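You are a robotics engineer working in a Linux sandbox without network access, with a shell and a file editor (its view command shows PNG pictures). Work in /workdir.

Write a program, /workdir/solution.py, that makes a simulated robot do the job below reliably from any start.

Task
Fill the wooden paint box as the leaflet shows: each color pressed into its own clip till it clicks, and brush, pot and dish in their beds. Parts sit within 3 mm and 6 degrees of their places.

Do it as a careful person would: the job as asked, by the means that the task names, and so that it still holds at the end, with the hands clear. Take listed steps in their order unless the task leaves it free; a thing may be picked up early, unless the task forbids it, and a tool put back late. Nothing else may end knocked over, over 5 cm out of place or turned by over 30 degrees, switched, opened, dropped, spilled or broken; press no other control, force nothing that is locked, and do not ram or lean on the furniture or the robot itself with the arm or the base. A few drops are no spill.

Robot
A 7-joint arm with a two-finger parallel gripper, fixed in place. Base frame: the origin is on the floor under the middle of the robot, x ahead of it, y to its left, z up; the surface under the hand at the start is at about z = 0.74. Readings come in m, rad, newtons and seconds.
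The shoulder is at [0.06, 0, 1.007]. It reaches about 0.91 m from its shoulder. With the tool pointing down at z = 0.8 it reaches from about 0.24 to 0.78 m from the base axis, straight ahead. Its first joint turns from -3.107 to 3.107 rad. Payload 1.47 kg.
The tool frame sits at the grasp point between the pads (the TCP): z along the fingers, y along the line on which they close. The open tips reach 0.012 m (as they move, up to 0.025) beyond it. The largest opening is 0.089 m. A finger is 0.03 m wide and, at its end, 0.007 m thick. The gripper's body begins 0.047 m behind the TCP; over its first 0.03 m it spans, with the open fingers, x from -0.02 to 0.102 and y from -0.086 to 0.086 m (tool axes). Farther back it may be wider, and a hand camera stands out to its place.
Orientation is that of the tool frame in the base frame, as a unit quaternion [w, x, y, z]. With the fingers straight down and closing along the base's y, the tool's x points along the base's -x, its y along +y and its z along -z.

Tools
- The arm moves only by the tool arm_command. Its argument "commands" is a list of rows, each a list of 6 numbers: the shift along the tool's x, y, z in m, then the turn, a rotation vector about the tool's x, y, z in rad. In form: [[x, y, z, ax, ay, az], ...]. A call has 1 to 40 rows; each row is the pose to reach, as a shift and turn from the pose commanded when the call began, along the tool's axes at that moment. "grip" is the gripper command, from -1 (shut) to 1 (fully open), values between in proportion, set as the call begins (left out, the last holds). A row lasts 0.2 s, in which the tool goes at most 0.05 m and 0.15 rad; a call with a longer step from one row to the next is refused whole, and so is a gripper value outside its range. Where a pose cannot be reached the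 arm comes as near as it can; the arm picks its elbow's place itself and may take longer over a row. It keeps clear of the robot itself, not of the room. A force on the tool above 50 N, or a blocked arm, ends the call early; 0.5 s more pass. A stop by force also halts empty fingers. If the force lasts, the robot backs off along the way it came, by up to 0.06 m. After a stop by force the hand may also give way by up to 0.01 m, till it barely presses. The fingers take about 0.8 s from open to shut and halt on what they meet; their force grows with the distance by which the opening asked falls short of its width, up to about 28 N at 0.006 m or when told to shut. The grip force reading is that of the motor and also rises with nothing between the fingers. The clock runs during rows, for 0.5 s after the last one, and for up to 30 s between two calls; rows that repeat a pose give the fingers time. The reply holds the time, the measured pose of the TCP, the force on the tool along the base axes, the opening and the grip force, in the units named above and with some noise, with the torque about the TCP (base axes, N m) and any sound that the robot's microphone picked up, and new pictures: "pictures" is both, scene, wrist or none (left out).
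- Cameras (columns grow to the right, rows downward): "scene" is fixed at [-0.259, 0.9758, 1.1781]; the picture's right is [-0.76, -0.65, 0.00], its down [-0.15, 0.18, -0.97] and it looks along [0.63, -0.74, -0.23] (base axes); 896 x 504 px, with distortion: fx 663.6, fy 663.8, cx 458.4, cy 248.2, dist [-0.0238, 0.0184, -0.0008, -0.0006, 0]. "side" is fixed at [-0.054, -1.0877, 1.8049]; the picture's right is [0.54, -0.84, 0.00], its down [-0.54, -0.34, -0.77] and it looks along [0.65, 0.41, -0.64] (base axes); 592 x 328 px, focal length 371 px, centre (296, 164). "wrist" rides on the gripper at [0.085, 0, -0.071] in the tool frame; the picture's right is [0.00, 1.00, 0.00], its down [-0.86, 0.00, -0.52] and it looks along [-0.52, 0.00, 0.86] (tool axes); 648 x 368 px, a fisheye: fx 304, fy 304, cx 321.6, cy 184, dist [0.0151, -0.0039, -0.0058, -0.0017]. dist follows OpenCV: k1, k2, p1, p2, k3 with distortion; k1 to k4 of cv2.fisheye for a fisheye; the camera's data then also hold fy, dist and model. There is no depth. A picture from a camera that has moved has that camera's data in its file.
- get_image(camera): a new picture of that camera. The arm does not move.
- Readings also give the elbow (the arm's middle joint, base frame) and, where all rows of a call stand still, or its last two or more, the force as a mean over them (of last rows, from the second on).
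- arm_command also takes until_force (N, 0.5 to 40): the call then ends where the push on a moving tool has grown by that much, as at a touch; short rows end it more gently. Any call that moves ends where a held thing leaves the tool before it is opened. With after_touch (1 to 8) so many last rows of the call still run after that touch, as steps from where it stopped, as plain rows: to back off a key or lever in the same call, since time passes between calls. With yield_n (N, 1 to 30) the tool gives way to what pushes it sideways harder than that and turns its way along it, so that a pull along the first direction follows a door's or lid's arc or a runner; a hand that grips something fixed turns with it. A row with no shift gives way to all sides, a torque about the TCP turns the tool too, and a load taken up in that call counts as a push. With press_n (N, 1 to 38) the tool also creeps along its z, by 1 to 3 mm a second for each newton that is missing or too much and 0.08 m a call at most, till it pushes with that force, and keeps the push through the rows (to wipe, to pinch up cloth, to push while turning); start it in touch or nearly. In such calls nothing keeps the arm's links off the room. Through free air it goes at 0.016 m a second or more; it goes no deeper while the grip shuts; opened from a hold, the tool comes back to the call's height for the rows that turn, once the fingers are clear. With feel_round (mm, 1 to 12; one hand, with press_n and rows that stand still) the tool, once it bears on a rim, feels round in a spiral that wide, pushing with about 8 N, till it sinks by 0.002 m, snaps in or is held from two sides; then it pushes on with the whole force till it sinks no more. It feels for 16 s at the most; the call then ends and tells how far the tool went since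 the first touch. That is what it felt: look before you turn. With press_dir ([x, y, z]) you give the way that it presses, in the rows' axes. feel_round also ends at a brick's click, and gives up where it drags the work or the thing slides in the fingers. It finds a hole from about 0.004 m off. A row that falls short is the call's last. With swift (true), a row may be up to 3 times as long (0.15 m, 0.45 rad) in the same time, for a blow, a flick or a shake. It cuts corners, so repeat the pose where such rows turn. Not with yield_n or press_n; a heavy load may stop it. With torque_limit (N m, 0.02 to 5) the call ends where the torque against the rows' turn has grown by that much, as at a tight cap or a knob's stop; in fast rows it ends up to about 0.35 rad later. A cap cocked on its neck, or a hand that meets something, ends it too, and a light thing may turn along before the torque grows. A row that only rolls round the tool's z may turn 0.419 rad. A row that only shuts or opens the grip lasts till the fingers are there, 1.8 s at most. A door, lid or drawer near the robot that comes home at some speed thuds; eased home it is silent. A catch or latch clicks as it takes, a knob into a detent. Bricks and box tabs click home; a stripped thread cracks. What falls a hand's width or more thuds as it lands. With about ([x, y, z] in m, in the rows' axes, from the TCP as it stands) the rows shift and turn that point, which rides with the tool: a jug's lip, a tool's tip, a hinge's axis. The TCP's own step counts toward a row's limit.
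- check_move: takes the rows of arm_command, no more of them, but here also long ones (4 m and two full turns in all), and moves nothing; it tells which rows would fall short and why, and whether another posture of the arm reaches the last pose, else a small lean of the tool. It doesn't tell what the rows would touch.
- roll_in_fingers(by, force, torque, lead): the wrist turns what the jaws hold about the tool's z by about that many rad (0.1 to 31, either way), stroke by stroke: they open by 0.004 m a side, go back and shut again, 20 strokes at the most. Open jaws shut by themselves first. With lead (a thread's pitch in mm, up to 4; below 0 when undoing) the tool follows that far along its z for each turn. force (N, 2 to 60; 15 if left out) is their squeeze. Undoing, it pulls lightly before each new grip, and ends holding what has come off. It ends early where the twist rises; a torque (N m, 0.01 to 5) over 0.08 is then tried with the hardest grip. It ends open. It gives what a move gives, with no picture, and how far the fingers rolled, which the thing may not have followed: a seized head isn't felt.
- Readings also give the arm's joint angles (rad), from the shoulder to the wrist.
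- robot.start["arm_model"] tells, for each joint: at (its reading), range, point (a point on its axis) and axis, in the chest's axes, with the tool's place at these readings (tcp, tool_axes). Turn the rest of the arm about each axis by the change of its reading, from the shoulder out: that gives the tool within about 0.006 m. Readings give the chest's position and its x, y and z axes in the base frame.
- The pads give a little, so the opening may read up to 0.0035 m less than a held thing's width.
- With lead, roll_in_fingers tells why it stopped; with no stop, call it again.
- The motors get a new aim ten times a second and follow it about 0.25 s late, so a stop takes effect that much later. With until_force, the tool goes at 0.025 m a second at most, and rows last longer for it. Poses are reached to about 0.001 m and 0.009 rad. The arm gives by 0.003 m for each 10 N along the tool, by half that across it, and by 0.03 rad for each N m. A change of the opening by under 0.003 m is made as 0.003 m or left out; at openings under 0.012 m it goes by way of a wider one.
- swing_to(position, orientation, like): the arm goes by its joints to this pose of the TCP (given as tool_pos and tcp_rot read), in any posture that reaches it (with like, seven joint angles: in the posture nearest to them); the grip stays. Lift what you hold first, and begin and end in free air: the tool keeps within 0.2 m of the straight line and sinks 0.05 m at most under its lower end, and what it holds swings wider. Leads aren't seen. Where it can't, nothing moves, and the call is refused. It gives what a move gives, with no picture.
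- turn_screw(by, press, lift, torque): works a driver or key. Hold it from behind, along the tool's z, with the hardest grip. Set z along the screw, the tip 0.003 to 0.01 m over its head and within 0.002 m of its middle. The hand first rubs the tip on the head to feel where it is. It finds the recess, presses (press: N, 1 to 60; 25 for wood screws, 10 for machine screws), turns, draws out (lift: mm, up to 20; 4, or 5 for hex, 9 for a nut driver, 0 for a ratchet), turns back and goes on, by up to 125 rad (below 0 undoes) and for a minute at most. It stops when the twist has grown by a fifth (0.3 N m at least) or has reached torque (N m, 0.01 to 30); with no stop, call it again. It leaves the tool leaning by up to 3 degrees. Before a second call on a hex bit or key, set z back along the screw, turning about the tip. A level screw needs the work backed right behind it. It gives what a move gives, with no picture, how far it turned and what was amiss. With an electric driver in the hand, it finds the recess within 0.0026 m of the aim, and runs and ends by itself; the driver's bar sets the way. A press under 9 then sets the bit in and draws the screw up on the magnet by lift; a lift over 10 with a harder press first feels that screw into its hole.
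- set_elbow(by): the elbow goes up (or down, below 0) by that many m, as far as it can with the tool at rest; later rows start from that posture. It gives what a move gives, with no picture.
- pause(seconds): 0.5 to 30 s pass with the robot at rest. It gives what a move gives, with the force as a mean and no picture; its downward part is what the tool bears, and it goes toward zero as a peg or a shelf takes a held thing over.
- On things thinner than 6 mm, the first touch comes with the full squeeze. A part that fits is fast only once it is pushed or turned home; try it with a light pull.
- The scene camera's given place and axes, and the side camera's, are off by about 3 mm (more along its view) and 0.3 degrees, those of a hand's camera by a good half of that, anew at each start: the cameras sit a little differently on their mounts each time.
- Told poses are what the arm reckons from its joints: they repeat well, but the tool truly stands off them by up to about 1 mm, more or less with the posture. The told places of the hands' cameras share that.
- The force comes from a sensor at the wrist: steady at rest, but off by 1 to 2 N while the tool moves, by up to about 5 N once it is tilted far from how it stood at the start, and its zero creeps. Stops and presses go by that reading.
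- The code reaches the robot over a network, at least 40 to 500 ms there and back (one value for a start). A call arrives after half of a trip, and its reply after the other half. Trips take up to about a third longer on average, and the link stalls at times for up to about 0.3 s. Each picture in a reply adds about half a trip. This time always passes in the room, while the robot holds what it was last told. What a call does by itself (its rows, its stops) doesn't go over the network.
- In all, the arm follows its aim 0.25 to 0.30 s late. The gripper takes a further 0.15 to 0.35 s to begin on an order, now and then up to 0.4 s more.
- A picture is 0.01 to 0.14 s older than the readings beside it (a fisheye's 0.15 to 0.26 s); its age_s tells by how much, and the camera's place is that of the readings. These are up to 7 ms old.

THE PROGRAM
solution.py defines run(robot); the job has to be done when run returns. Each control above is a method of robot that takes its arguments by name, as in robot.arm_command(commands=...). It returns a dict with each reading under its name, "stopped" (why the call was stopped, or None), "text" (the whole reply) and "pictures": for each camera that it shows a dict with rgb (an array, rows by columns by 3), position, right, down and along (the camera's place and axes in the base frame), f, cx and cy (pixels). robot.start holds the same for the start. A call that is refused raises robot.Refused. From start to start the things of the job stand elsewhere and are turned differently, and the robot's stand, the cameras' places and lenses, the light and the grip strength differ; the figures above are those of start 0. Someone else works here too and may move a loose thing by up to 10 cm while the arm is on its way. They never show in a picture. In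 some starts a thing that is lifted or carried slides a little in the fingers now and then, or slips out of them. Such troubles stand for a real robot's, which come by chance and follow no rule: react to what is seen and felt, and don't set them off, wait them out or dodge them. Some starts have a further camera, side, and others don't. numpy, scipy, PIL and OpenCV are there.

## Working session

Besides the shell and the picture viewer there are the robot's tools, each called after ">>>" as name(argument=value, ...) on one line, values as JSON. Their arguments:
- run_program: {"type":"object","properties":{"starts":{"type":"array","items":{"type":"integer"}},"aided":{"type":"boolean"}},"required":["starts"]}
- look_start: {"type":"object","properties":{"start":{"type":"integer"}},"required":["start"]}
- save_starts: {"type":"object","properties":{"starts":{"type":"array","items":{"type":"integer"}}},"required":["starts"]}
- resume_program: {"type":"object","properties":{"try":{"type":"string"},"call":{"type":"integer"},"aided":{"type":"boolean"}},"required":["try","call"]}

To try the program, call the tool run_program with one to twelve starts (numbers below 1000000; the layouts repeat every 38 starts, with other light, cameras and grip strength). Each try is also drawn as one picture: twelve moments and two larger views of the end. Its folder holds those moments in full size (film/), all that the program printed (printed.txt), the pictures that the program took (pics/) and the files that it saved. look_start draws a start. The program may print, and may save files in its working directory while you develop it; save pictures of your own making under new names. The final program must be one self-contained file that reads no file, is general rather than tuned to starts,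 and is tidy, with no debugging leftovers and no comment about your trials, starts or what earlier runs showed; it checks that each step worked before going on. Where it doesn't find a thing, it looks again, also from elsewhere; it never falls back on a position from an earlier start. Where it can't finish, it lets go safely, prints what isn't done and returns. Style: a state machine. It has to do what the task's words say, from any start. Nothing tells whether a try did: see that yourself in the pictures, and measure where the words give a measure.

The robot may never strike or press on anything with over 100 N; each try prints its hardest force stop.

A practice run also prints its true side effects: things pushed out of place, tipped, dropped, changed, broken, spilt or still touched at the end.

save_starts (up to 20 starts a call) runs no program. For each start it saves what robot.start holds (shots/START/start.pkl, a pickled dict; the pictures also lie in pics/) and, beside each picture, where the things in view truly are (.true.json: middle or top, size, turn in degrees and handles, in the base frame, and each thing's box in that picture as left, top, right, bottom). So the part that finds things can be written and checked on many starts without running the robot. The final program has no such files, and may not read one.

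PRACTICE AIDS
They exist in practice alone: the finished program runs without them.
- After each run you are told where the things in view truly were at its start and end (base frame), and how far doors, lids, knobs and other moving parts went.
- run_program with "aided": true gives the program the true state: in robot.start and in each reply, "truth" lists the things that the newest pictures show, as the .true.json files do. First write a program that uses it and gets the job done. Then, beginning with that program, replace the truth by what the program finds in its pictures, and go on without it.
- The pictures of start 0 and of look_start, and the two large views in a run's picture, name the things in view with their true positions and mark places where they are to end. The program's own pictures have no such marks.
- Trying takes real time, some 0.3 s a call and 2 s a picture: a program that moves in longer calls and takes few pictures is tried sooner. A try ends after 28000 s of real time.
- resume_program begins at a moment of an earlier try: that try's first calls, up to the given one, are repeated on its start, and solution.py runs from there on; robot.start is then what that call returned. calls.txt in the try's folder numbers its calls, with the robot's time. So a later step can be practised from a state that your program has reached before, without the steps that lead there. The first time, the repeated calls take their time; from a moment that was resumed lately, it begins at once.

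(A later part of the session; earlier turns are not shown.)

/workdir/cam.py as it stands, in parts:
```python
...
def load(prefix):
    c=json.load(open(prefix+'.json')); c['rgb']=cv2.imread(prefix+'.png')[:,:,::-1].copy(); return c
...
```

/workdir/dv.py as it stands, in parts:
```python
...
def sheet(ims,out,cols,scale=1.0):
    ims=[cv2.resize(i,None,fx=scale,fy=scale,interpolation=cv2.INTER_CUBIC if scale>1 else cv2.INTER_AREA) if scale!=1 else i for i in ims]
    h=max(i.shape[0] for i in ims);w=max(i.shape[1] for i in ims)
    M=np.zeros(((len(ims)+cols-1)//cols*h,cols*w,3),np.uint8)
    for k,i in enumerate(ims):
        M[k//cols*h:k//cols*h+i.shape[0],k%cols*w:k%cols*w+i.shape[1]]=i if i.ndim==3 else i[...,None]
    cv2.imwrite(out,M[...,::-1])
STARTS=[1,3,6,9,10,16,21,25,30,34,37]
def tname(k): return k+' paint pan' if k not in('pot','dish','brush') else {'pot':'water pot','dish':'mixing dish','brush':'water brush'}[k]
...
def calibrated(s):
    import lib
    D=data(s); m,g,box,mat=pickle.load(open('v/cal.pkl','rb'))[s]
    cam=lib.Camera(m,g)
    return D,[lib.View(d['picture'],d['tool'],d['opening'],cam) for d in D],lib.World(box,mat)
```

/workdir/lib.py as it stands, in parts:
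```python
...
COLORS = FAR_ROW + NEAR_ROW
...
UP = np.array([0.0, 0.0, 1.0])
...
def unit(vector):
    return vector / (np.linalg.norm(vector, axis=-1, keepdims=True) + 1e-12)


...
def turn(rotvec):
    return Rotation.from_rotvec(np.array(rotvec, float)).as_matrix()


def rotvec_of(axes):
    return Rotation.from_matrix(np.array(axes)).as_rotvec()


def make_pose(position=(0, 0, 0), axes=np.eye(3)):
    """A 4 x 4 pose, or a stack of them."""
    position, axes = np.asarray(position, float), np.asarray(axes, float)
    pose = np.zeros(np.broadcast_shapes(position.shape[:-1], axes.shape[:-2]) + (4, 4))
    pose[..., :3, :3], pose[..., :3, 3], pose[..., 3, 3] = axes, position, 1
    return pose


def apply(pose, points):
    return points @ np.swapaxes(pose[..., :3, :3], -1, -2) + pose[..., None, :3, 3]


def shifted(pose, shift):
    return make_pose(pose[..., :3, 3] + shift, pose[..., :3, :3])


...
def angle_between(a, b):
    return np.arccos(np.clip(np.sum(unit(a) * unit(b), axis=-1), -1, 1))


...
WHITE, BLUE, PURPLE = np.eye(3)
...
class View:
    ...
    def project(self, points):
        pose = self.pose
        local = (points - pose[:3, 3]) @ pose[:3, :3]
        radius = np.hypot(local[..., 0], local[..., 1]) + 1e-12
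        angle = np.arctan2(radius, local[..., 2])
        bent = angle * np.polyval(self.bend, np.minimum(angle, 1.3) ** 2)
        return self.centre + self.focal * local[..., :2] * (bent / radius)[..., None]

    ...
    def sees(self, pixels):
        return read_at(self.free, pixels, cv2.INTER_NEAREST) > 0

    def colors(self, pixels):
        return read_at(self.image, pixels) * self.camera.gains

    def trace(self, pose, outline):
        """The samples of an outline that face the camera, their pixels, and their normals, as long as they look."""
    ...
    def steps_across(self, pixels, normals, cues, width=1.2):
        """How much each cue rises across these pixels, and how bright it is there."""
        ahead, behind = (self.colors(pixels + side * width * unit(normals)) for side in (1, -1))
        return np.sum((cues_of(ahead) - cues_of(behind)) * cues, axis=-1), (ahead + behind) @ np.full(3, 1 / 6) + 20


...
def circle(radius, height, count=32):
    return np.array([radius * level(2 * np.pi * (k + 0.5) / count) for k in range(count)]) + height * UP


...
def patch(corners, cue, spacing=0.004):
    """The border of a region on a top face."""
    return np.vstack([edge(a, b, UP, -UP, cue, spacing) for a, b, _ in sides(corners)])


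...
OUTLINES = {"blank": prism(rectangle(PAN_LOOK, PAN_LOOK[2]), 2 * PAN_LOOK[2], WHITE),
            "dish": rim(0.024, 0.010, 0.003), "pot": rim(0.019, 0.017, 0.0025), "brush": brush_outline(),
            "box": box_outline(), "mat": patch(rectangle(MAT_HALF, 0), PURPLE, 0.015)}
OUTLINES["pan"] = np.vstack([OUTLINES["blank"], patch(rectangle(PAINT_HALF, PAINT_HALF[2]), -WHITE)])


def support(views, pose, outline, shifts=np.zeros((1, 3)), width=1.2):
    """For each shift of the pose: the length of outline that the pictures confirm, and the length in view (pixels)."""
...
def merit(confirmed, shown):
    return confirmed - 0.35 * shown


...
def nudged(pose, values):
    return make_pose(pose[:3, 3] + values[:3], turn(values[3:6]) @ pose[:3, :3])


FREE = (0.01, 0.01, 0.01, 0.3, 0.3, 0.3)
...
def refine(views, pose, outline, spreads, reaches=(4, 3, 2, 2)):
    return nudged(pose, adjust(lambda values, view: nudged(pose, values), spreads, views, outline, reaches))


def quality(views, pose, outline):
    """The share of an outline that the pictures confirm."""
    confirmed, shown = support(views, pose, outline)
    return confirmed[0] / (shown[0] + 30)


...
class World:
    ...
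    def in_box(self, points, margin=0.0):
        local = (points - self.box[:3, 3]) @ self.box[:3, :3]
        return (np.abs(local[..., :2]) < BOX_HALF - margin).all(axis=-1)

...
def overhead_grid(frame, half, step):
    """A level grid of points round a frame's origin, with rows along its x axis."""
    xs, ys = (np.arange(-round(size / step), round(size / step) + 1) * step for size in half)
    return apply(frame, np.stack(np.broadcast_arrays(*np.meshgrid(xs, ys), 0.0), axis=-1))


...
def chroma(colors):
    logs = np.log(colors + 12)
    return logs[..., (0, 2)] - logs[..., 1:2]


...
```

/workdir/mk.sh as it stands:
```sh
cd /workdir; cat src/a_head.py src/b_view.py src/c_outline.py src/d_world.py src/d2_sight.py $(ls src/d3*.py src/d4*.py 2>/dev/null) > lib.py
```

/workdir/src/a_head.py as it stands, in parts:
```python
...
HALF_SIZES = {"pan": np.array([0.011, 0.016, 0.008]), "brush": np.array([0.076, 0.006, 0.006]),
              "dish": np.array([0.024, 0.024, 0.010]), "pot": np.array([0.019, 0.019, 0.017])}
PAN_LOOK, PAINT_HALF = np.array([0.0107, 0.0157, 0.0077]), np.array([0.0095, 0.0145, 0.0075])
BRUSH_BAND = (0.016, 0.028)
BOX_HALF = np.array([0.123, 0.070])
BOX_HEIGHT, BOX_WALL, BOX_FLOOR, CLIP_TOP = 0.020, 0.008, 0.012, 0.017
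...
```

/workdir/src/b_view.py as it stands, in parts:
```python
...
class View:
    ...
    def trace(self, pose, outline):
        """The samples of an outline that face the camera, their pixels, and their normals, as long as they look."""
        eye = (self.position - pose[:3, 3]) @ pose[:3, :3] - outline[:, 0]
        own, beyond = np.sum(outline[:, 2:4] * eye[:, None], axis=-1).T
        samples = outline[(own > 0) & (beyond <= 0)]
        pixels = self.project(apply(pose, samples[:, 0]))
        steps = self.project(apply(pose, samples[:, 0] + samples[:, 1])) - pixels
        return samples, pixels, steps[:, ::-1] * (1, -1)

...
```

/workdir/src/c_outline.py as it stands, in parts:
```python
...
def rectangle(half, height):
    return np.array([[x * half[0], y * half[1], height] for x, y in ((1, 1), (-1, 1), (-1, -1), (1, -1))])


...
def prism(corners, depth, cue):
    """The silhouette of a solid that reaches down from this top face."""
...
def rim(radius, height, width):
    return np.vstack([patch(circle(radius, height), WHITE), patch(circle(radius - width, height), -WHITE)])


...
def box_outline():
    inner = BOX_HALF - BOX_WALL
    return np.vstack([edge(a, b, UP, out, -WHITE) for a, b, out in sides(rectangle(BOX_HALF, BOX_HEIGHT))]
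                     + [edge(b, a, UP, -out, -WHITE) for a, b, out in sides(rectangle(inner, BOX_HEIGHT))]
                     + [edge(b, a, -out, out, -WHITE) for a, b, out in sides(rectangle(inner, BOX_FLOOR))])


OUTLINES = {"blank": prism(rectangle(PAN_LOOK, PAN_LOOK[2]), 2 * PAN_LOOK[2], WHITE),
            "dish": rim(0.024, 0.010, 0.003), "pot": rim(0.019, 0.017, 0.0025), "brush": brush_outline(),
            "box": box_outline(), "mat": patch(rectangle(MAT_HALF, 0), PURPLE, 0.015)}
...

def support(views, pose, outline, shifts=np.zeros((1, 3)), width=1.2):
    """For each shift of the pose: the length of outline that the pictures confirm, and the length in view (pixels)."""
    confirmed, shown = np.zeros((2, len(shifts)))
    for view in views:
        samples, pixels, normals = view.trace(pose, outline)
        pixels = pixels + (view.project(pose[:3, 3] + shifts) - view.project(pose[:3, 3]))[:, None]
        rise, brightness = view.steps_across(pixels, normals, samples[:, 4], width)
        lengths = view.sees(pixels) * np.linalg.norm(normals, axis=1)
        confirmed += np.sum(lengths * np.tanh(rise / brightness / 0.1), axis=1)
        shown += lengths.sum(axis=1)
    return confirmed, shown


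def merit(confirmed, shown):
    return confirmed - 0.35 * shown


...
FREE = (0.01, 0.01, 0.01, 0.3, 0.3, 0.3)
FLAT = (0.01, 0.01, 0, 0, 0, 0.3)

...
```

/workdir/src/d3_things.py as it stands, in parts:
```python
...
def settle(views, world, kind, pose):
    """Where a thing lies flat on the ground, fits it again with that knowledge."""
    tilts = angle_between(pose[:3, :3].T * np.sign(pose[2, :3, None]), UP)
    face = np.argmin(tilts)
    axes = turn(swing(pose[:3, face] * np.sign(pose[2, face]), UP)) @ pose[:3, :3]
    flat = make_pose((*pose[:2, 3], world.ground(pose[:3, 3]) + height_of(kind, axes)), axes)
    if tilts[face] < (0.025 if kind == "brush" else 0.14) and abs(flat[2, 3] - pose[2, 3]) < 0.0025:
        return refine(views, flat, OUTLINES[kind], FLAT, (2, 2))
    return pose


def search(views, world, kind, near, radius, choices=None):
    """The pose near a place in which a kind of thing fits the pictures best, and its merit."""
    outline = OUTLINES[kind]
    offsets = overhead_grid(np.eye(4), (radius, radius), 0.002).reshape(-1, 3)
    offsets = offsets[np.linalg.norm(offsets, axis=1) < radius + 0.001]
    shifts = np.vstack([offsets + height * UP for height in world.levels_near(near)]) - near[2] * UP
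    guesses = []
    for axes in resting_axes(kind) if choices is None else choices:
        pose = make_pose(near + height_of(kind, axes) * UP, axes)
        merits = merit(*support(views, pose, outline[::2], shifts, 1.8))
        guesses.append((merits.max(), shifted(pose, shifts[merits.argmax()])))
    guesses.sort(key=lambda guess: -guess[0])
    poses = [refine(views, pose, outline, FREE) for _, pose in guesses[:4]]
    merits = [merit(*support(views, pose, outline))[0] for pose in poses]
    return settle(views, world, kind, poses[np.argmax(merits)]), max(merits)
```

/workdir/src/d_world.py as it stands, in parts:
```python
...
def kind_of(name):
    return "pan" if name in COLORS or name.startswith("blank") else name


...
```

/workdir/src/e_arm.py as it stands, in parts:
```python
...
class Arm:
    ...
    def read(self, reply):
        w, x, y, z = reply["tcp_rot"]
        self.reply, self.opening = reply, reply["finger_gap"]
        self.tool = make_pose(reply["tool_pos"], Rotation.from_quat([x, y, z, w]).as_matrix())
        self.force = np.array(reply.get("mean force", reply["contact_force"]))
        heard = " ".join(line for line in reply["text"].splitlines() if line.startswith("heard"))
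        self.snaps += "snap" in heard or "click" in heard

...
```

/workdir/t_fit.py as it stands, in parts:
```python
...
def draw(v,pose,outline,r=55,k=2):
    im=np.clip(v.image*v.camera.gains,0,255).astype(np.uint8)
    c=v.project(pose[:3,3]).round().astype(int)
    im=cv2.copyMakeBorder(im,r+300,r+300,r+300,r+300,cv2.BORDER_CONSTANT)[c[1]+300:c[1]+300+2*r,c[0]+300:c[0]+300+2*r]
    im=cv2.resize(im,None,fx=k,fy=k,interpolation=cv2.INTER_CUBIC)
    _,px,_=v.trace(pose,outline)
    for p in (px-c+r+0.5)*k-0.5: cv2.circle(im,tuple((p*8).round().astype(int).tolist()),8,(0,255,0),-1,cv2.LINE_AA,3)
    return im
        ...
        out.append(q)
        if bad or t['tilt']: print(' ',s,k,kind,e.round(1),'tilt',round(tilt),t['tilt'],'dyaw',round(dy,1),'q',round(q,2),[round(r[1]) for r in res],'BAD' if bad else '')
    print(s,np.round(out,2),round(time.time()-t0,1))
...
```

```bash
cd /workdir && python - <<'E'
s=open('src/a_head.py').read()
s=s.replace("PAN_LOOK, PAINT_HALF = np.array([0.0107, 0.0157, 0.0077]), np.array([0.0095, 0.0145, 0.0075])","PAINT_HALF = np.array([0.0097, 0.0147, 0.0075])")
open('src/a_head.py','w').write(s)
s=open('src/c_outline.py').read()
s=s.replace('prism(rectangle(PAN_LOOK, PAN_LOOK[2]), 2 * PAN_LOOK[2], WHITE)','prism(rectangle(HALF_SIZES["pan"], 0.008), 0.016, WHITE)')
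s=s.replace('inner = BOX_HALF - BOX_WALL\n','inner, rounded_top = BOX_HALF - BOX_WALL, BOX_HEIGHT - 0.0013\n').replace('rectangle(BOX_HALF, BOX_HEIGHT)','rectangle(BOX_HALF, rounded_top)').replace('rectangle(inner, BOX_HEIGHT)','rectangle(inner, rounded_top)')
s=s.replace('rim(0.019, 0.017, 0.0025)','rim(0.019, 0.0165, 0.0026)')
open('src/c_outline.py','w').write(s)
s=open('src/d3_things.py').read()
s=s.replace('(radius, radius), 0.002)','(radius, radius), 0.0015)')
open('src/d3_things.py','w').write(s)
E
sh mk.sh; export OMP_NUM_THREADS=1 OPENBLAS_NUM_THREADS=1; python t_box.py | cut -c1-120; sed -i "s/if bad or t\['tilt'\]/if bad/" t_fit.py;  python t_fit.py 1 3 6 9 10 16 > v/o1 & python t_fit.py 21 25 30 34 37 > v/o2; wait; cat v/o1 v/o2
```

```text
1 0.77 [-1.6 -1.6] -90.06 mount [ 0.1 -0.2 -3.1] [0.06 0.05 0.13] ind [0.25 0.05 0.08 0.13 0.22] q [0.96 0.91 0.96 0.93]
3 0.77 [-1.4 -0.9] -89.93 mount [-0.5  1.2 -0.4] [-0.11  0.17  0.06] ind [0.01 0.2  0.04 0.12 0.62] q [0.95 0.91 0.97 0.
6 0.79 [ 0.5 -0.1] -89.67 mount [ 1.1  0.3 -1.5] [-0.03  0.36 -0.22] ind [0.13 0.07 0.11 0.15 0.23] q [0.91 0.9  0.95 0.
9 0.81 [-1.  -0.3] -89.72 mount [-0.1  0.8 -1.1] [ 0.08  0.5  -0.23] ind [0.24 0.17 0.06 0.11 1.83] q [0.96 0.91 0.95 0.
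10 0.81 [ 0.8 -1.4] -89.9 mount [-0.6  0.9 -1.9] [-0.05  0.11 -0.09] ind [0.02 0.05 0.03 0.03 0.53] q [0.89 0.89 0.96 0.
16 0.62 [-2.1  0.7] -89.75 mount [-0.  -0.3  3.9] [ 0.02  0.25 -0.18] ind [0.09 0.09 0.03 0.07 0.73] q [0.96 0.92 0.93 0
21 0.78 [ 0.9 -1.2] -89.94 mount [ 1.1 -2.3 -1.4] [-0.06  0.16  0.12] ind [0.22 0.03 0.05 0.11 0.22] q [0.92 0.91 0.93 0
25 0.72 [-2.2  0.9] -89.69 mount [-0.4  0.6 -4.1] [ 0.02  0.16 -0.19] ind [0.07 0.07 0.09 0.1  0.56] q [0.95 0.93 0.95 0
30 0.62 [-0.5  2.1] -90.01 mount [0.5 0.3 2. ] [0.05 0.13 0.12] ind [0.15 0.18 0.1  0.01 0.37] q [0.92 0.87 0.92 0.9 ] m
34 0.62 [ 1.5 -0.7] -89.62 mount [ 3.2  0.2 -3.5] [-0.09 -0.03 -0.28] ind [0.31 0.1  0.15 0.1  1.04] q [0.94 0.89 0.91 0
37 0.75 [1.7 0.9] -90.12 mount [-1.  -0.9  0.1] [-0.01  0.25  0.21] ind [0.26 0.   0.06 0.18 0.62] q [0.95 0.9  0.95 0.9
  1 white blank [0.8 2.3 4.7] tilt 25 0 dyaw -3.6 q 0.68 [55, 153] BAD
  1 brown pan [0.3 0.6 0. ] tilt 0 0 dyaw -0.6 q 0.42 [68, 50] BAD
  1 pot pot [  3.1 -12.6   2. ] tilt 90 0 dyaw -48.0 q 0.0 [0] BAD
1 [0.68 0.85 0.86 0.95 0.86 0.84 0.81 0.89 0.78 0.42 0.88 0.91 0.92 0.  ] 4.8
  3 brown pan [ 0.1 -0.9  0. ] tilt 0 0 dyaw 0.4 q 0.57 [475, 244] BAD
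3 [0.87 0.78 0.89 0.95 0.81 0.83 0.89 0.88 0.83 0.57 0.87 0.9  0.91 0.86] 4.3
  6 grey blank [0.2 0.9 1.5] tilt 22 0 dyaw 1.1 q 0.88 [-24, 250] BAD
6 [0.83 0.9  0.9  0.94 0.93 0.88 0.83 0.7  0.83 0.94 0.88 0.84 0.89 0.94] 4.9
  9 blue pan [-1.6 -0.7  0. ] tilt 0 0 dyaw 1.4 q 0.59 [450, 227] BAD
  9 dish dish [-0.5 -0.5  0. ] tilt 0 0 dyaw -13.2 q 0.53 [601] BAD
  9 pot pot [-1.  1. -3.] tilt 0 0 dyaw 34.0 q 0.86 [431] BAD
9 [0.87 0.89 0.88 0.71 0.85 0.7  0.59 0.82 0.92 0.93 0.88 0.77 0.53 0.86] 4.4
  10 white blank [-0.4 -0.4 -0.3] tilt 1 27 dyaw 15.9 q 0.55 [30, 103] BAD
  10 yellow pan [-0.8  1.4  4.4] tilt 14 0 dyaw -1.1 q 0.74 [316, 182] BAD
  10 pink blank [-0.  -1.1  3.1] tilt 32 0 dyaw 2.0 q 0.58 [-39, 117] BAD
  10 blue pan [-0.1 -0.1  0. ] tilt 0 0 dyaw -1.4 q 0.54 [447, 88] BAD
  10 pot pot [ -7.7 -10.6   2. ] tilt 90 0 dyaw 13.0 q 0.0 [0] BAD
10 [0.55 0.74 0.9  0.92 0.58 0.86 0.54 0.85 0.88 0.93 0.93 0.88 0.95 0.  ] 4.5
  16 blue pan [ 0.7 -0.4  0. ] tilt 0 0 dyaw 4.3 q 0.45 [364, 115] BAD
  16 teal pan [0.4 1.2 4.1] tilt 15 0 dyaw -2.7 q 0.54 [166, 100] BAD
  16 pot pot [ -4.6 -10.6   2. ] tilt 90 0 dyaw 72.0 q 0.0 [0] BAD
16 [0.92 0.87 0.84 0.91 0.82 0.9  0.45 0.54 0.89 0.9  0.92 0.81 0.96 0.  ] 4.2
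  21 pot pot [  0.6 -13.1   2. ] tilt 90 0 dyaw -36.0 q 0.0 [0] BAD
21 [0.88 0.87 0.88 0.9  0.84 0.76 0.76 0.91 0.77 0.93 0.86 0.9  0.95 0.  ] 4.5
  25 white blank [ 1.5 -0.2  2.3] tilt 99 0 dyaw 0.2 q 0.78 [87, 201] BAD
  25 blue blank [0.  0.1 3.5] tilt 17 0 dyaw -0.8 q 0.67 [86, 150] BAD
25 [0.78 0.9  0.88 0.81 0.79 0.8  0.67 0.92 0.86 0.92 0.88 0.92 0.94 0.74] 4.4
  30 orange pan [ 0.4 -0.2  0. ] tilt 0 0 dyaw -1.8 q 0.58 [434, 177] BAD
  30 grey blank [ 0.1 -2.9  5. ] tilt 31 0 dyaw -0.0 q 0.86 [159, 207] BAD
  30 pot pot [ -6.8 -13.    2. ] tilt 90 0 dyaw 4.0 q 0.0 [0] BAD
30 [0.81 0.82 0.58 0.92 0.87 0.88 0.87 0.93 0.9  0.92 0.86 0.65 0.92 0.  ] 4.6
  34 white blank [-0.1 -0.6  0.2] tilt 10 0 dyaw 1.0 q 0.86 [74, 237] BAD
34 [0.86 0.92 0.61 0.68 0.91 0.91 0.8  0.88 0.86 0.93 0.93 0.92 0.92 0.85] 4.7
  37 white blank [-0.   1.7  0. ] tilt 0 0 dyaw -0.3 q 0.65 [61, 168] BAD
37 [0.65 0.93 0.81 0.88 0.79 0.69 0.77 0.7  0.93 0.82 0.88 0.86 0.94 0.87] 4.0
```

```bash
cd /workdir && cat > t_dbg.py <<'E'
from t_fit import *
for s,k in((6,'grey'),(1,'pot'),(10,'pink')):
    D,V,W=calibrated(s); off=W.box[:3,3]-np.array(D[1]['truth']['wooden paint box']['centre']); off[2]=0
    I=[i for i,d in enumerate(D) if d['tag']=='close '+k]; vs=[V[i] for i in I]
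    t=D[I[-1]]['truth'][tname(k)]; O=OUTLINES[kind_of(k)]
    pose=make_pose(np.array(t['centre'])+off,turn(np.radians(t['yaw'])*UP))
    p=refine(vs,pose,O,FREE); print(k,(p-pose)[:3,3]*1e3,support(vs,p,O))
    for w in (1.2,1.8):
        for sub in (O,O[::2]):
            print(w,[round(merit(*support(vs,p,sub,np.array([[dx*1e-3,0,dz*1e-3]]),w))[0]) for dz in (0,1) for dx in (0,.5,1,1.5)])
    print([round(merit(*support(vs,nudged(p,np.r_[0,0,0,0,0,np.radians(a)]),O[::2],width=1.8))[0]) for a in (0,2,4,6,8)])
E
python t_dbg.py
```

```text
grey [ 0.1333371   0.85337791 -0.06552025] (array([732.89492822]), array([779.00846213]))
1.2 [460, 412, 152, -41, 428, 365, 51, -125]
1.2 [231, 208, 70, -28, 215, 188, 15, -75]
1.8 [464, 435, 186, 31, 447, 417, 148, -16]
1.8 [231, 220, 93, 9, 221, 209, 65, -18]
[231, 229, 208, 144, 69]
pot [-0.0044683   0.17042337 -1.40371954] (array([733.29584459]), array([795.6878966]))
1.2 [455, 432, 358, 208, 412, 392, 295, 143]
1.2 [224, 217, 181, 109, 204, 199, 153, 84]
1.8 [456, 434, 368, 210, 423, 404, 318, 156]
1.8 [225, 217, 186, 106, 208, 205, 167, 89]
[225, 226, 227, 229, 231]
pink [ 0.17322099 -0.49447866  0.88207148] (array([728.20112258]), array([770.36183379]))
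1.2 [459, 427, 149, -131, 425, 326, 175, -90]
1.2 [232, 211, 79, -42, 214, 166, 103, -28]
1.8 [448, 438, 294, -53, 378, 382, 250, 42]
1.8 [227, 221, 142, -11, 193, 192, 124, 31]
[227, 217, 190, 132, 70]
```

```bash
cd /workdir && python - <<'E'
s=open('src/c_outline.py').read()
old=s[s.index('def support('):s.index('def merit(')]
new='''def support(views, pose, outline, shifts=np.zeros((1, 3)), slack=0.6):
    """For each shift of the pose: the length of outline that the pictures confirm, and the length in view (pixels)."""
    confirmed, shown = np.zeros((2, len(shifts)))
    for view in views:
        samples, pixels, normals = view.trace(pose, outline)
        pixels = pixels + (view.project(pose[:3, 3] + shifts) - view.project(pose[:3, 3]))[:, None]
        tried = pixels + np.array([-slack, slack])[:, None, None, None] * unit(normals)
        rise, brightness = view.steps_across(tried, normals, samples[:, 4], 1.2)
        lengths = view.sees(pixels) * np.linalg.norm(normals, axis=1)
        confirmed += np.sum(lengths * np.tanh(np.maximum(rise / brightness, 0).max(axis=0) / 0.12), axis=1)
        shown += lengths.sum(axis=1)
    return confirmed, shown


'''
s=s.replace(old,new).replace('confirmed - 0.35 * shown','confirmed - 0.45 * shown')
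open('src/c_outline.py','w').write(s)
s=open('src/d3_things.py').read()
s=s.replace('outline[::2], shifts, 1.8)','outline[::2], shifts, 1.3)')
open('src/d3_things.py','w').write(s)
E
sh mk.sh; cat > t_dbg.py <<'E'
from t_fit import *
s,k=1,'pot'
D,V,W=calibrated(s); off=W.box[:3,3]-np.array(D[1]['truth']['wooden paint box']['centre']); off[2]=0
I=[i for i,d in enumerate(D) if d['tag']=='close '+k]; vs=[V[i] for i in I]
t=D[I[-1]]['truth'][tname(k)]; O=OUTLINES[kind_of(k)]
pose=make_pose(np.array(t['centre'])+off)
for d in (0,0.0005,0.001,0.002):
  for r in range(1,5):
    p=refine(vs,shifted(pose,[d,0,0]),O,FREE,(4,3,2,2)[:r]); print(d,r,((p-pose)[:3,3]*1e3).round(1),rotvec_of(p[:3,:3]).round(2),support(vs,p,O))
E
python t_dbg.py;  export OMP_NUM_THREADS=1 OPENBLAS_NUM_THREADS=1; python t_fit.py 1 3 6 9 10 16 > v/o1 & python t_fit.py 21 25 30 34 37 > v/o2; wait; cat v/o1 v/o2
```

```text
0 1 [-0.   0.2 -1.4] [0.01 0.   0.02] (array([729.23291233]), array([795.70591594]))
0 2 [ 0.   0.2 -1.4] [0.01 0.   0.01] (array([729.14830707]), array([795.65035067]))
0 3 [ 0.   0.2 -1.4] [0.01 0.   0.01] (array([728.96896363]), array([795.66275109]))
0 4 [ 0.   0.2 -1.4] [0.01 0.   0.01] (array([728.99413559]), array([795.6729501]))
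0.0005 1 [ 0.   0.1 -1.4] [0.01 0.   0.02] (array([729.10183945]), array([795.75639535]))
0.0005 2 [ 0.   0.2 -1.4] [0.01 0.   0.01] (array([729.02989525]), array([795.67021586]))
0.0005 3 [ 0.   0.2 -1.4] [0.01 0.   0.01] (array([728.99983747]), array([795.67827209]))
0.0005 4 [ 0.   0.2 -1.4] [0.01 0.   0.01] (array([729.0908693]), array([795.68503796]))
0.001 1 [ 0.   0.1 -1.4] [ 0.01 -0.    0.02] (array([729.26872004]), array([795.80834864]))
0.001 2 [ 0.   0.2 -1.4] [0.01 0.   0.01] (array([728.88010416]), array([795.67666424]))
0.001 3 [ 0.   0.2 -1.4] [0.01 0.   0.01] (array([728.95774415]), array([795.66755832]))
0.001 4 [ 0.   0.2 -1.4] [0.01 0.   0.01] (array([728.98512361]), array([795.66911472]))
0.002 1 [ 0.3  0.1 -1.3] [ 0.01 -0.01  0.02] (array([726.36254221]), array([796.09673319]))
0.002 2 [ 0.   0.2 -1.4] [0.01 0.   0.01] (array([728.92774847]), array([795.66465374]))
0.002 3 [ 0.   0.2 -1.4] [0.01 0.   0.01] (array([728.87272997]), array([795.65850347]))
0.002 4 [ 0.   0.2 -1.4] [0.01 0.   0.01] (array([729.00088158]), array([795.68387372]))
  1 white blank [0.8 2.3 4.7] tilt 25 0 dyaw -3.6 q 0.7 [36, 125] BAD
  1 brown pan [0.3 0.6 0. ] tilt 0 0 dyaw -0.6 q 0.51 [56, 34] BAD
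1 [0.7  0.79 0.89 0.95 0.85 0.9  0.89 0.9  0.84 0.51 0.91 0.92 0.92 0.83] 6.3
3 [0.87 0.88 0.9  0.95 0.87 0.91 0.91 0.9  0.87 0.77 0.89 0.92 0.92 0.88] 5.6
6 [0.85 0.92 0.9  0.95 0.91 0.91 0.92 0.82 0.89 0.95 0.91 0.92 0.91 0.93] 6.8
  9 red pan [-0.3  1.6  0. ] tilt 0 0 dyaw 0.8 q 0.87 [380, 186] BAD
  9 pot pot [-1.  1. -3.] tilt 0 0 dyaw 34.0 q 0.9 [391] BAD
9 [0.88 0.93 0.9  0.87 0.88 0.85 0.71 0.85 0.93 0.95 0.91 0.88 0.69 0.9 ] 6.7
10 [0.87 0.91 0.91 0.94 0.88 0.9  0.79 0.88 0.91 0.95 0.93 0.94 0.95 0.84] 7.4
  16 blue pan [ 0.7 -0.4  0. ] tilt 0 0 dyaw 4.3 q 0.77 [402, 194] BAD
16 [0.92 0.92 0.89 0.93 0.87 0.91 0.77 0.89 0.92 0.92 0.92 0.91 0.95 0.85] 7.0
21 [0.88 0.9  0.9  0.91 0.81 0.86 0.84 0.92 0.87 0.93 0.87 0.93 0.94 0.85] 6.1
  25 white blank [ 1.1 -0.1  3. ] tilt 28 0 dyaw 0.6 q 0.81 [111, 176] BAD
25 [0.81 0.92 0.9  0.9  0.85 0.87 0.88 0.92 0.88 0.93 0.89 0.93 0.94 0.84] 5.9
30 [0.83 0.9  0.8  0.95 0.86 0.9  0.9  0.94 0.91 0.92 0.79 0.85 0.93 0.9 ] 6.6
  34 white blank [-0.1 -0.6  0.2] tilt 10 0 dyaw 1.0 q 0.86 [62, 193] BAD
34 [0.86 0.94 0.76 0.81 0.91 0.92 0.86 0.9  0.89 0.94 0.92 0.92 0.92 0.89] 7.2
  37 white blank [-0.   1.7  0. ] tilt 0 0 dyaw -0.3 q 0.73 [47, 151] BAD
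37 [0.73 0.93 0.86 0.89 0.85 0.83 0.89 0.79 0.93 0.87 0.89 0.89 0.94 0.88] 6.4
```

```bash
cd /workdir && python - <<'E'
s=open('src/b_view.py').read()
s=s.replace('''        samples = outline[(own > 0) & (beyond <= 0)]
''','''        better_lit = (outline[:, 4] @ WHITE > 0) & ((outline[:, 2] - outline[:, 3]) @ pose[2, :3] > 0.45)
        samples = outline[(own > 0) & ((beyond <= 0) | better_lit)]
''')
open('src/b_view.py','w').write(s)
s=open('src/d3_things.py').read()
s=s.replace('''        return refine(views, flat, OUTLINES[kind], FLAT, (2, 2))
''','''        fitted = refine(views, shifted(flat, (pose[2, 3] - flat[2, 3]) * UP), OUTLINES[kind], LEVEL, (2, 2))
        return shifted(fitted, (flat[2, 3] - fitted[2, 3]) * UP)
''').replace('< 0.0025:','< 0.0035:')
open('src/d3_things.py','w').write(s)
s=open('src/c_outline.py').read()
s=s.replace('FLAT = (','LEVEL = (0.01, 0.01, 0.002, 0, 0, 0.3)\nFLAT = (')
open('src/c_outline.py','w').write(s)
E
sh mk.sh; export OMP_NUM_THREADS=1 OPENBLAS_NUM_THREADS=1; python t_fit.py 1 3 6 9 10 16 > v/o1 & python t_fit.py 21 25 30 34 37 > v/o2; wait; cat v/o1 v/o2; python -c "
from t_fit import *
R={**pickle.load(open('v/fit1.pkl','rb')),**pickle.load(open('v/fit21.pkl','rb'))}
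ims=[]
for s,k in [(s,'white') for s in STARTS]+[(1,'yellow'),(6,'orange'),(9,'teal'),(34,'red'),(34,'orange'),(37,'teal'),(16,'blue')]:
    D,V,W=calibrated(s)
    for v,d in zip(V,D):
        if d['tag']=='close '+k: ims.append(draw(v,R[s,k][0],OUTLINES[R[s,k][1]],45,3))
sheet(ims,'v/a.png',6,1)"
```

```text
  1 brown blank [ 1.5 -3.4  5.6] tilt 17 0 dyaw 5.3 q 0.52 [23, 55] BAD
1 [0.75 0.84 0.83 0.84 0.81 0.87 0.85 0.84 0.76 0.52 0.83 0.83 0.92 0.84] 8.2
3 [0.88 0.85 0.82 0.89 0.86 0.85 0.8  0.84 0.79 0.79 0.87 0.9  0.92 0.88] 7.3
6 [0.86 0.83 0.85 0.84 0.87 0.84 0.92 0.87 0.89 0.93 0.81 0.88 0.9  0.93] 8.6
  9 pot pot [-0.8  0.7  0. ] tilt 0 0 dyaw 33.3 q 0.4 [391] BAD
9 [0.9  0.84 0.88 0.8  0.88 0.87 0.67 0.89 0.9  0.88 0.82 0.8  0.82 0.4 ] 7.8
10 [0.74 0.9  0.84 0.91 0.89 0.88 0.89 0.84 0.9  0.92 0.84 0.92 0.96 0.84] 8.9
16 [0.88 0.86 0.86 0.88 0.88 0.89 0.85 0.88 0.91 0.92 0.9  0.9  0.95 0.85] 8.4
21 [0.86 0.79 0.82 0.85 0.8  0.82 0.8  0.85 0.85 0.83 0.78 0.89 0.94 0.87] 7.8
25 [0.85 0.86 0.82 0.84 0.78 0.87 0.78 0.85 0.83 0.88 0.86 0.84 0.94 0.84] 7.9
30 [0.86 0.79 0.81 0.86 0.85 0.85 0.88 0.85 0.82 0.84 0.81 0.86 0.93 0.9 ] 8.2
34 [0.86 0.86 0.81 0.85 0.82 0.88 0.78 0.82 0.83 0.87 0.9  0.81 0.92 0.88] 8.3
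37 [0.77 0.81 0.82 0.77 0.86 0.86 0.89 0.83 0.85 0.83 0.9  0.88 0.94 0.88] 7.6
```

View /workdir/v/a.png

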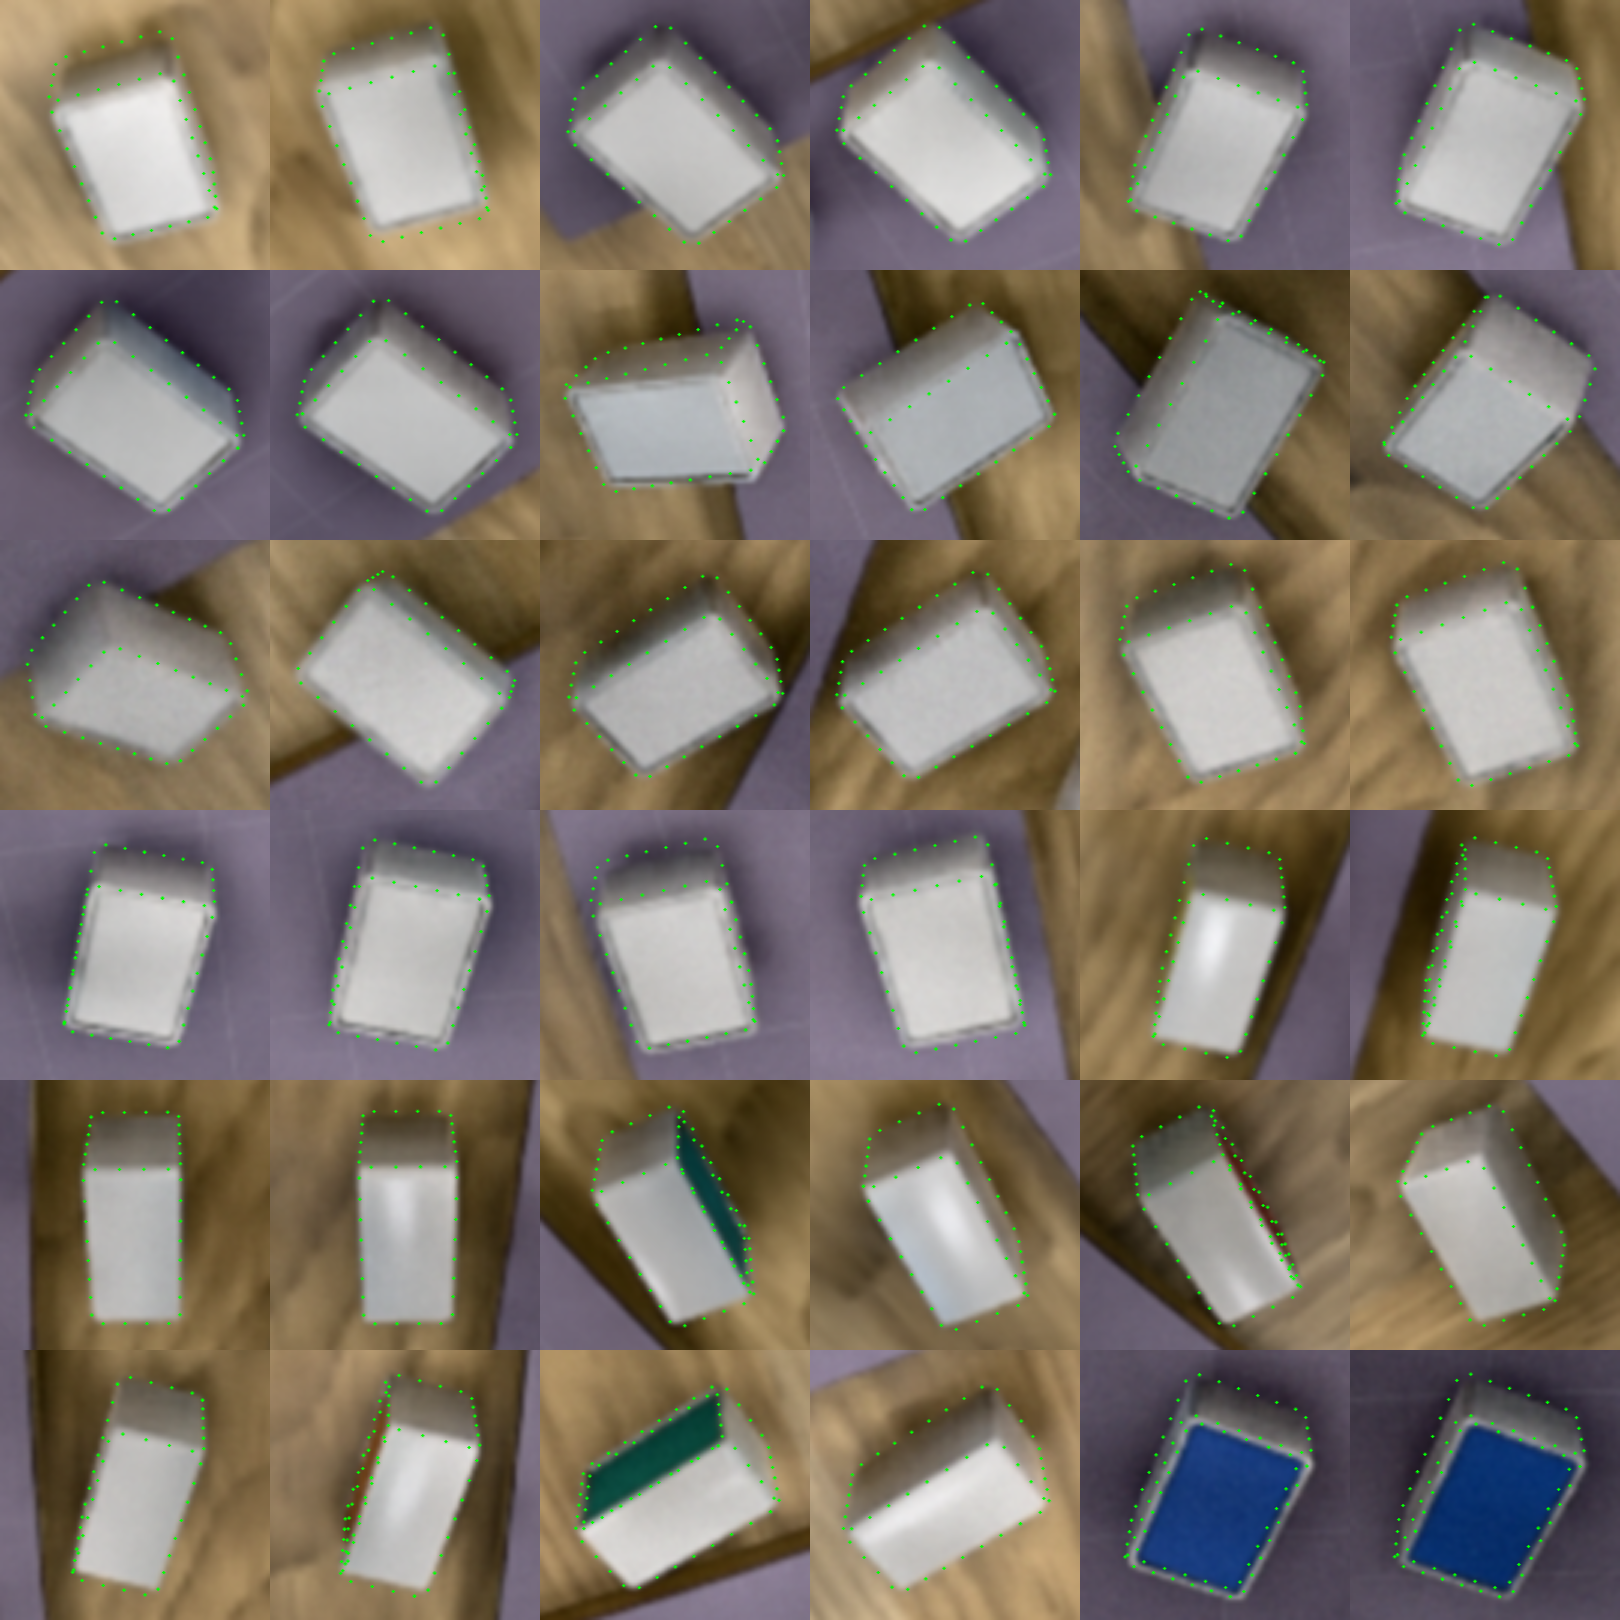

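```bash
cd /workdir && python - <<'E'
s=open('src/c_outline.py').read()
s+=''
s=s.replace('''OUTLINES["pan"] = np.vstack([OUTLINES["blank"], patch(rectangle(PAINT_HALF, PAINT_HALF[2]), -WHITE)])
''','''OUTLINES["pan"] = np.vstack([OUTLINES["blank"], patch(rectangle(PAINT_HALF, PAINT_HALF[2]), -WHITE)])
OUTLINES["white"] = np.vstack([OUTLINES["blank"], patch(rectangle(PAINT_HALF - 0.0004, PAINT_HALF[2]), WHITE)])
''')
open('src/c_outline.py','w').write(s)
E
sh mk.sh; cat > t_dbg.py <<'E'
from t_fit import *
R={**pickle.load(open('v/fit1.pkl','rb')),**pickle.load(open('v/fit21.pkl','rb'))}
F=[]
for s in STARTS:
    D,V,W=calibrated(s); off=W.box[:3,3]-np.array(D[1]['truth']['wooden paint box']['centre']); off[2]=0
    k='white'
    I=[i for i,d in enumerate(D) if d['tag']=='close '+k]; vs=[V[i] for i in I]
    t=D[I[-1]]['truth'][tname(k)]; p=np.array(t['centre'])
    out=[]
    for kind in('blank','white'):
        p0=refine(vs,R[s,k][0],OUTLINES[kind],FREE)
        out+=[((p0[:3,3]-p-off)*1e3).round(1),round(np.degrees(angle_between(p0[:3,2],UP))),round(merit(*support(vs,p0,OUTLINES[kind]))[0])]
    pp=patch(rectangle(PAINT_HALF - 0.0004, PAINT_HALF[2]), WHITE); pq=patch(rectangle(PAINT_HALF + 0.0005, PAINT_HALF[2]), -WHITE)
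    print(s,t['tilt'],*out,round(quality(vs,p0,pp),2),round(quality(vs,p0,pq),2))
    for k in COLORS:
        pose=R[s,k][0]
        if s==1 and k=='brown': continue
        for v,d in zip(V,D):
            if d['tag'] not in('close '+k,'survey'): continue
            for sg in (1,-1):
                n=sg*pose[:3,2]; c=pose[:3,3]+0.0075*n
                f=n@unit(v.position-c)
                if f<0.3 or np.linalg.norm(v.position-c)>0.33: continue
                px=v.project(overhead_grid(shifted(pose,0.0075*n),(0.005,0.009),0.002))
                if not v.sees(px).all(): continue
                col=np.median(v.colors(px).reshape(-1,3),0)
                ring=pose[:3,3]+circle(0.04,-0.008); rp=v.project(ring); ok=v.sees(rp)&~W.in_box(ring,-0.01)
                bg=np.median(v.colors(rp)[ok],0)
                allv=np.median(v.image[v.free>0][::7]*v.camera.gains,0)
                rimp=v.project(apply(pose,patch(rectangle((0.0103,0.0153),0.008*sg),WHITE)[:,0])); rimc=np.percentile(v.colors(rimp).mean(-1),70)
                F.append((s,k,d['tag'][0],abs(pose[2,2])>0.7,sg*pose[2,2]>0,f,col,bg,allv,rimc))
pickle.dump(F,open('v/col.pkl','wb'))
import matplotlib
E
python t_dbg.py 2>&1 | tail -14; python - <<'E'
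import pickle,numpy as np
from lib import *
F=pickle.load(open('/workdir/v/col.pkl','rb'))
np.set_printoptions(precision=2,suppress=True,linewidth=200)
for k in COLORS:
    f=[x for x in F if x[1]==k and x[3]]
    col=np.array([x[6] for x in f]); ch=chroma(col); L=np.log(col.mean(1)+12)
    r=lambda a:np.percentile(a,[0,50,100])
    print(f'{k:7s}',len(f),'R/G',r(ch[:,0]),'B/G',r(ch[:,1]),'bg',r(L-np.log(np.array([x[7][1] for x in f])+12)),'all',r(L-np.log(np.array([x[8][1] for x in f])+12)),'rim',r(L-np.log(np.array([x[9] for x in f])+12)))
for x in F:
    if not x[3]: print(x[0],x[1],x[2],round(x[5],2),x[6].round(),chroma(x[6]),np.log((x[6].mean()+12)/(x[7][1]+12)).round(2),np.log((x[6].mean()+12)/(x[9]+12)).round(2))
E
```

```text
3 0 [ 1.2  0.2 -0.6] 1 299 [ 1.2  0.2 -0.8] 0 414 0.72 0.0
6 0 [-0.1  0.5  0.1] 1 277 [-0.1  0.5  0. ] 1 384 0.71 0.0
9 0 [-0.3 -0.4  0.3] 1 308 [-0.3 -0.4  0.1] 0 428 0.74 0.0
10 27 [ 0.   0.3 -1.1] 23 242 [-0.  -0.2 -0.7] 27 350 0.63 0.06
16 20 [ 0.6  0.3 -0. ] 21 312 [ 0.8  0.4 -0.2] 20 415 0.73 0.02
21 21 [-0.  -0.3 -0.7] 21 259 [-0.  -0.2 -0.7] 21 361 0.7 0.0
25 0 [ 0.3  0.1 -0.1] 1 268 [ 0.3  0.1 -0.1] 1 390 0.75 0.0
30 0 [ 0.3 -0.1  0.1] 0 284 [ 0.4 -0.1  0. ] 0 405 0.74 0.0
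34 0 [ 0.1  0.  -0.5] 1 267 [ 0.1  0.1 -0.7] 1 369 0.71 0.0
37 0 [-0.1  1.1 -0.5] 5 249 [-0.  -0.1  0.1] 1 372 0.73 0.02
Traceback (most recent call last):
  File "/workdir/t_dbg.py", line 33, in <module>
    import matplotlib
ModuleNotFoundError: No module named 'matplotlib'
white   40 R/G [-0.02  0.    0.01] B/G [-0.02 -0.    0.02] bg [0.34 0.52 0.64] all [0.31 0.45 0.59] rim [0.06 0.17 0.25]
yellow  38 R/G [0.15 0.15 0.17] B/G [-2.09 -1.63 -1.19] bg [-0.04  0.16  0.27] all [-0.13  0.01  0.23] rim [-0.24 -0.11 -0.01]
orange  39 R/G [0.53 0.56 0.59] B/G [-1.47 -1.03 -0.75] bg [-0.18  0.05  0.14] all [-0.19 -0.01  0.09] rim [-0.37 -0.21 -0.09]
red     39 R/G [1.08 1.44 1.7 ] B/G [-0.43 -0.11  0.11] bg [-0.54 -0.35 -0.17] all [-0.67 -0.54 -0.16] rim [-0.77 -0.56 -0.36]
pink    40 R/G [0.45 0.51 0.58] B/G [0.22 0.25 0.29] bg [0.03 0.31 0.45] all [-0.01  0.19  0.37] rim [-0.13  0.01  0.1 ]
purple  41 R/G [0.43 0.59 0.97] B/G [0.74 0.94 1.36] bg [-0.19 -0.05  0.01] all [-0.42 -0.13 -0.01] rim [-0.62 -0.38 -0.13]
blue    41 R/G [-1.13 -0.7  -0.44] B/G [0.58 0.66 0.73] bg [-0.25 -0.1   0.  ] all [-0.34 -0.17 -0.05] rim [-0.61 -0.39 -0.21]
teal    31 R/G [-1.85 -1.31 -1.05] B/G [-0.01 -0.    0.01] bg [-0.39 -0.28 -0.05] all [-0.52 -0.3  -0.11] rim [-0.54 -0.41 -0.26]
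green   42 R/G [-1.15 -0.86 -0.73] B/G [-0.9  -0.67 -0.56] bg [-0.66 -0.37 -0.17] all [-0.61 -0.4  -0.13] rim [-0.72 -0.53 -0.36]
brown   37 R/G [0.34 0.46 0.53] B/G [-0.93 -0.48 -0.21] bg [-0.86 -0.59 -0.38] all [-1.01 -0.71 -0.4 ] rim [-0.99 -0.76 -0.54]
grey    36 R/G [-0.07 -0.03 -0.02] B/G [0.04 0.05 0.07] bg [-0.29 -0.02  0.11] all [-0.31 -0.07  0.09] rim [-0.36 -0.21 -0.11]
black   36 R/G [-0.07  0.01  0.14] B/G [-0.07  0.07  0.26] bg [-1.84 -1.2  -0.76] all [-1.91 -1.34 -0.8 ] rim [-1.98 -1.41 -0.95]
34 red c 0.31 [99. 93. 84.] [ 0.06 -0.08] -0.18 -0.44
37 teal c 0.4 [ 9. 70. 60.] [-1.35 -0.13] -0.85 -0.73
37 teal c 0.38 [103.  91.  77.] [ 0.11 -0.14] -0.41 -0.39
```

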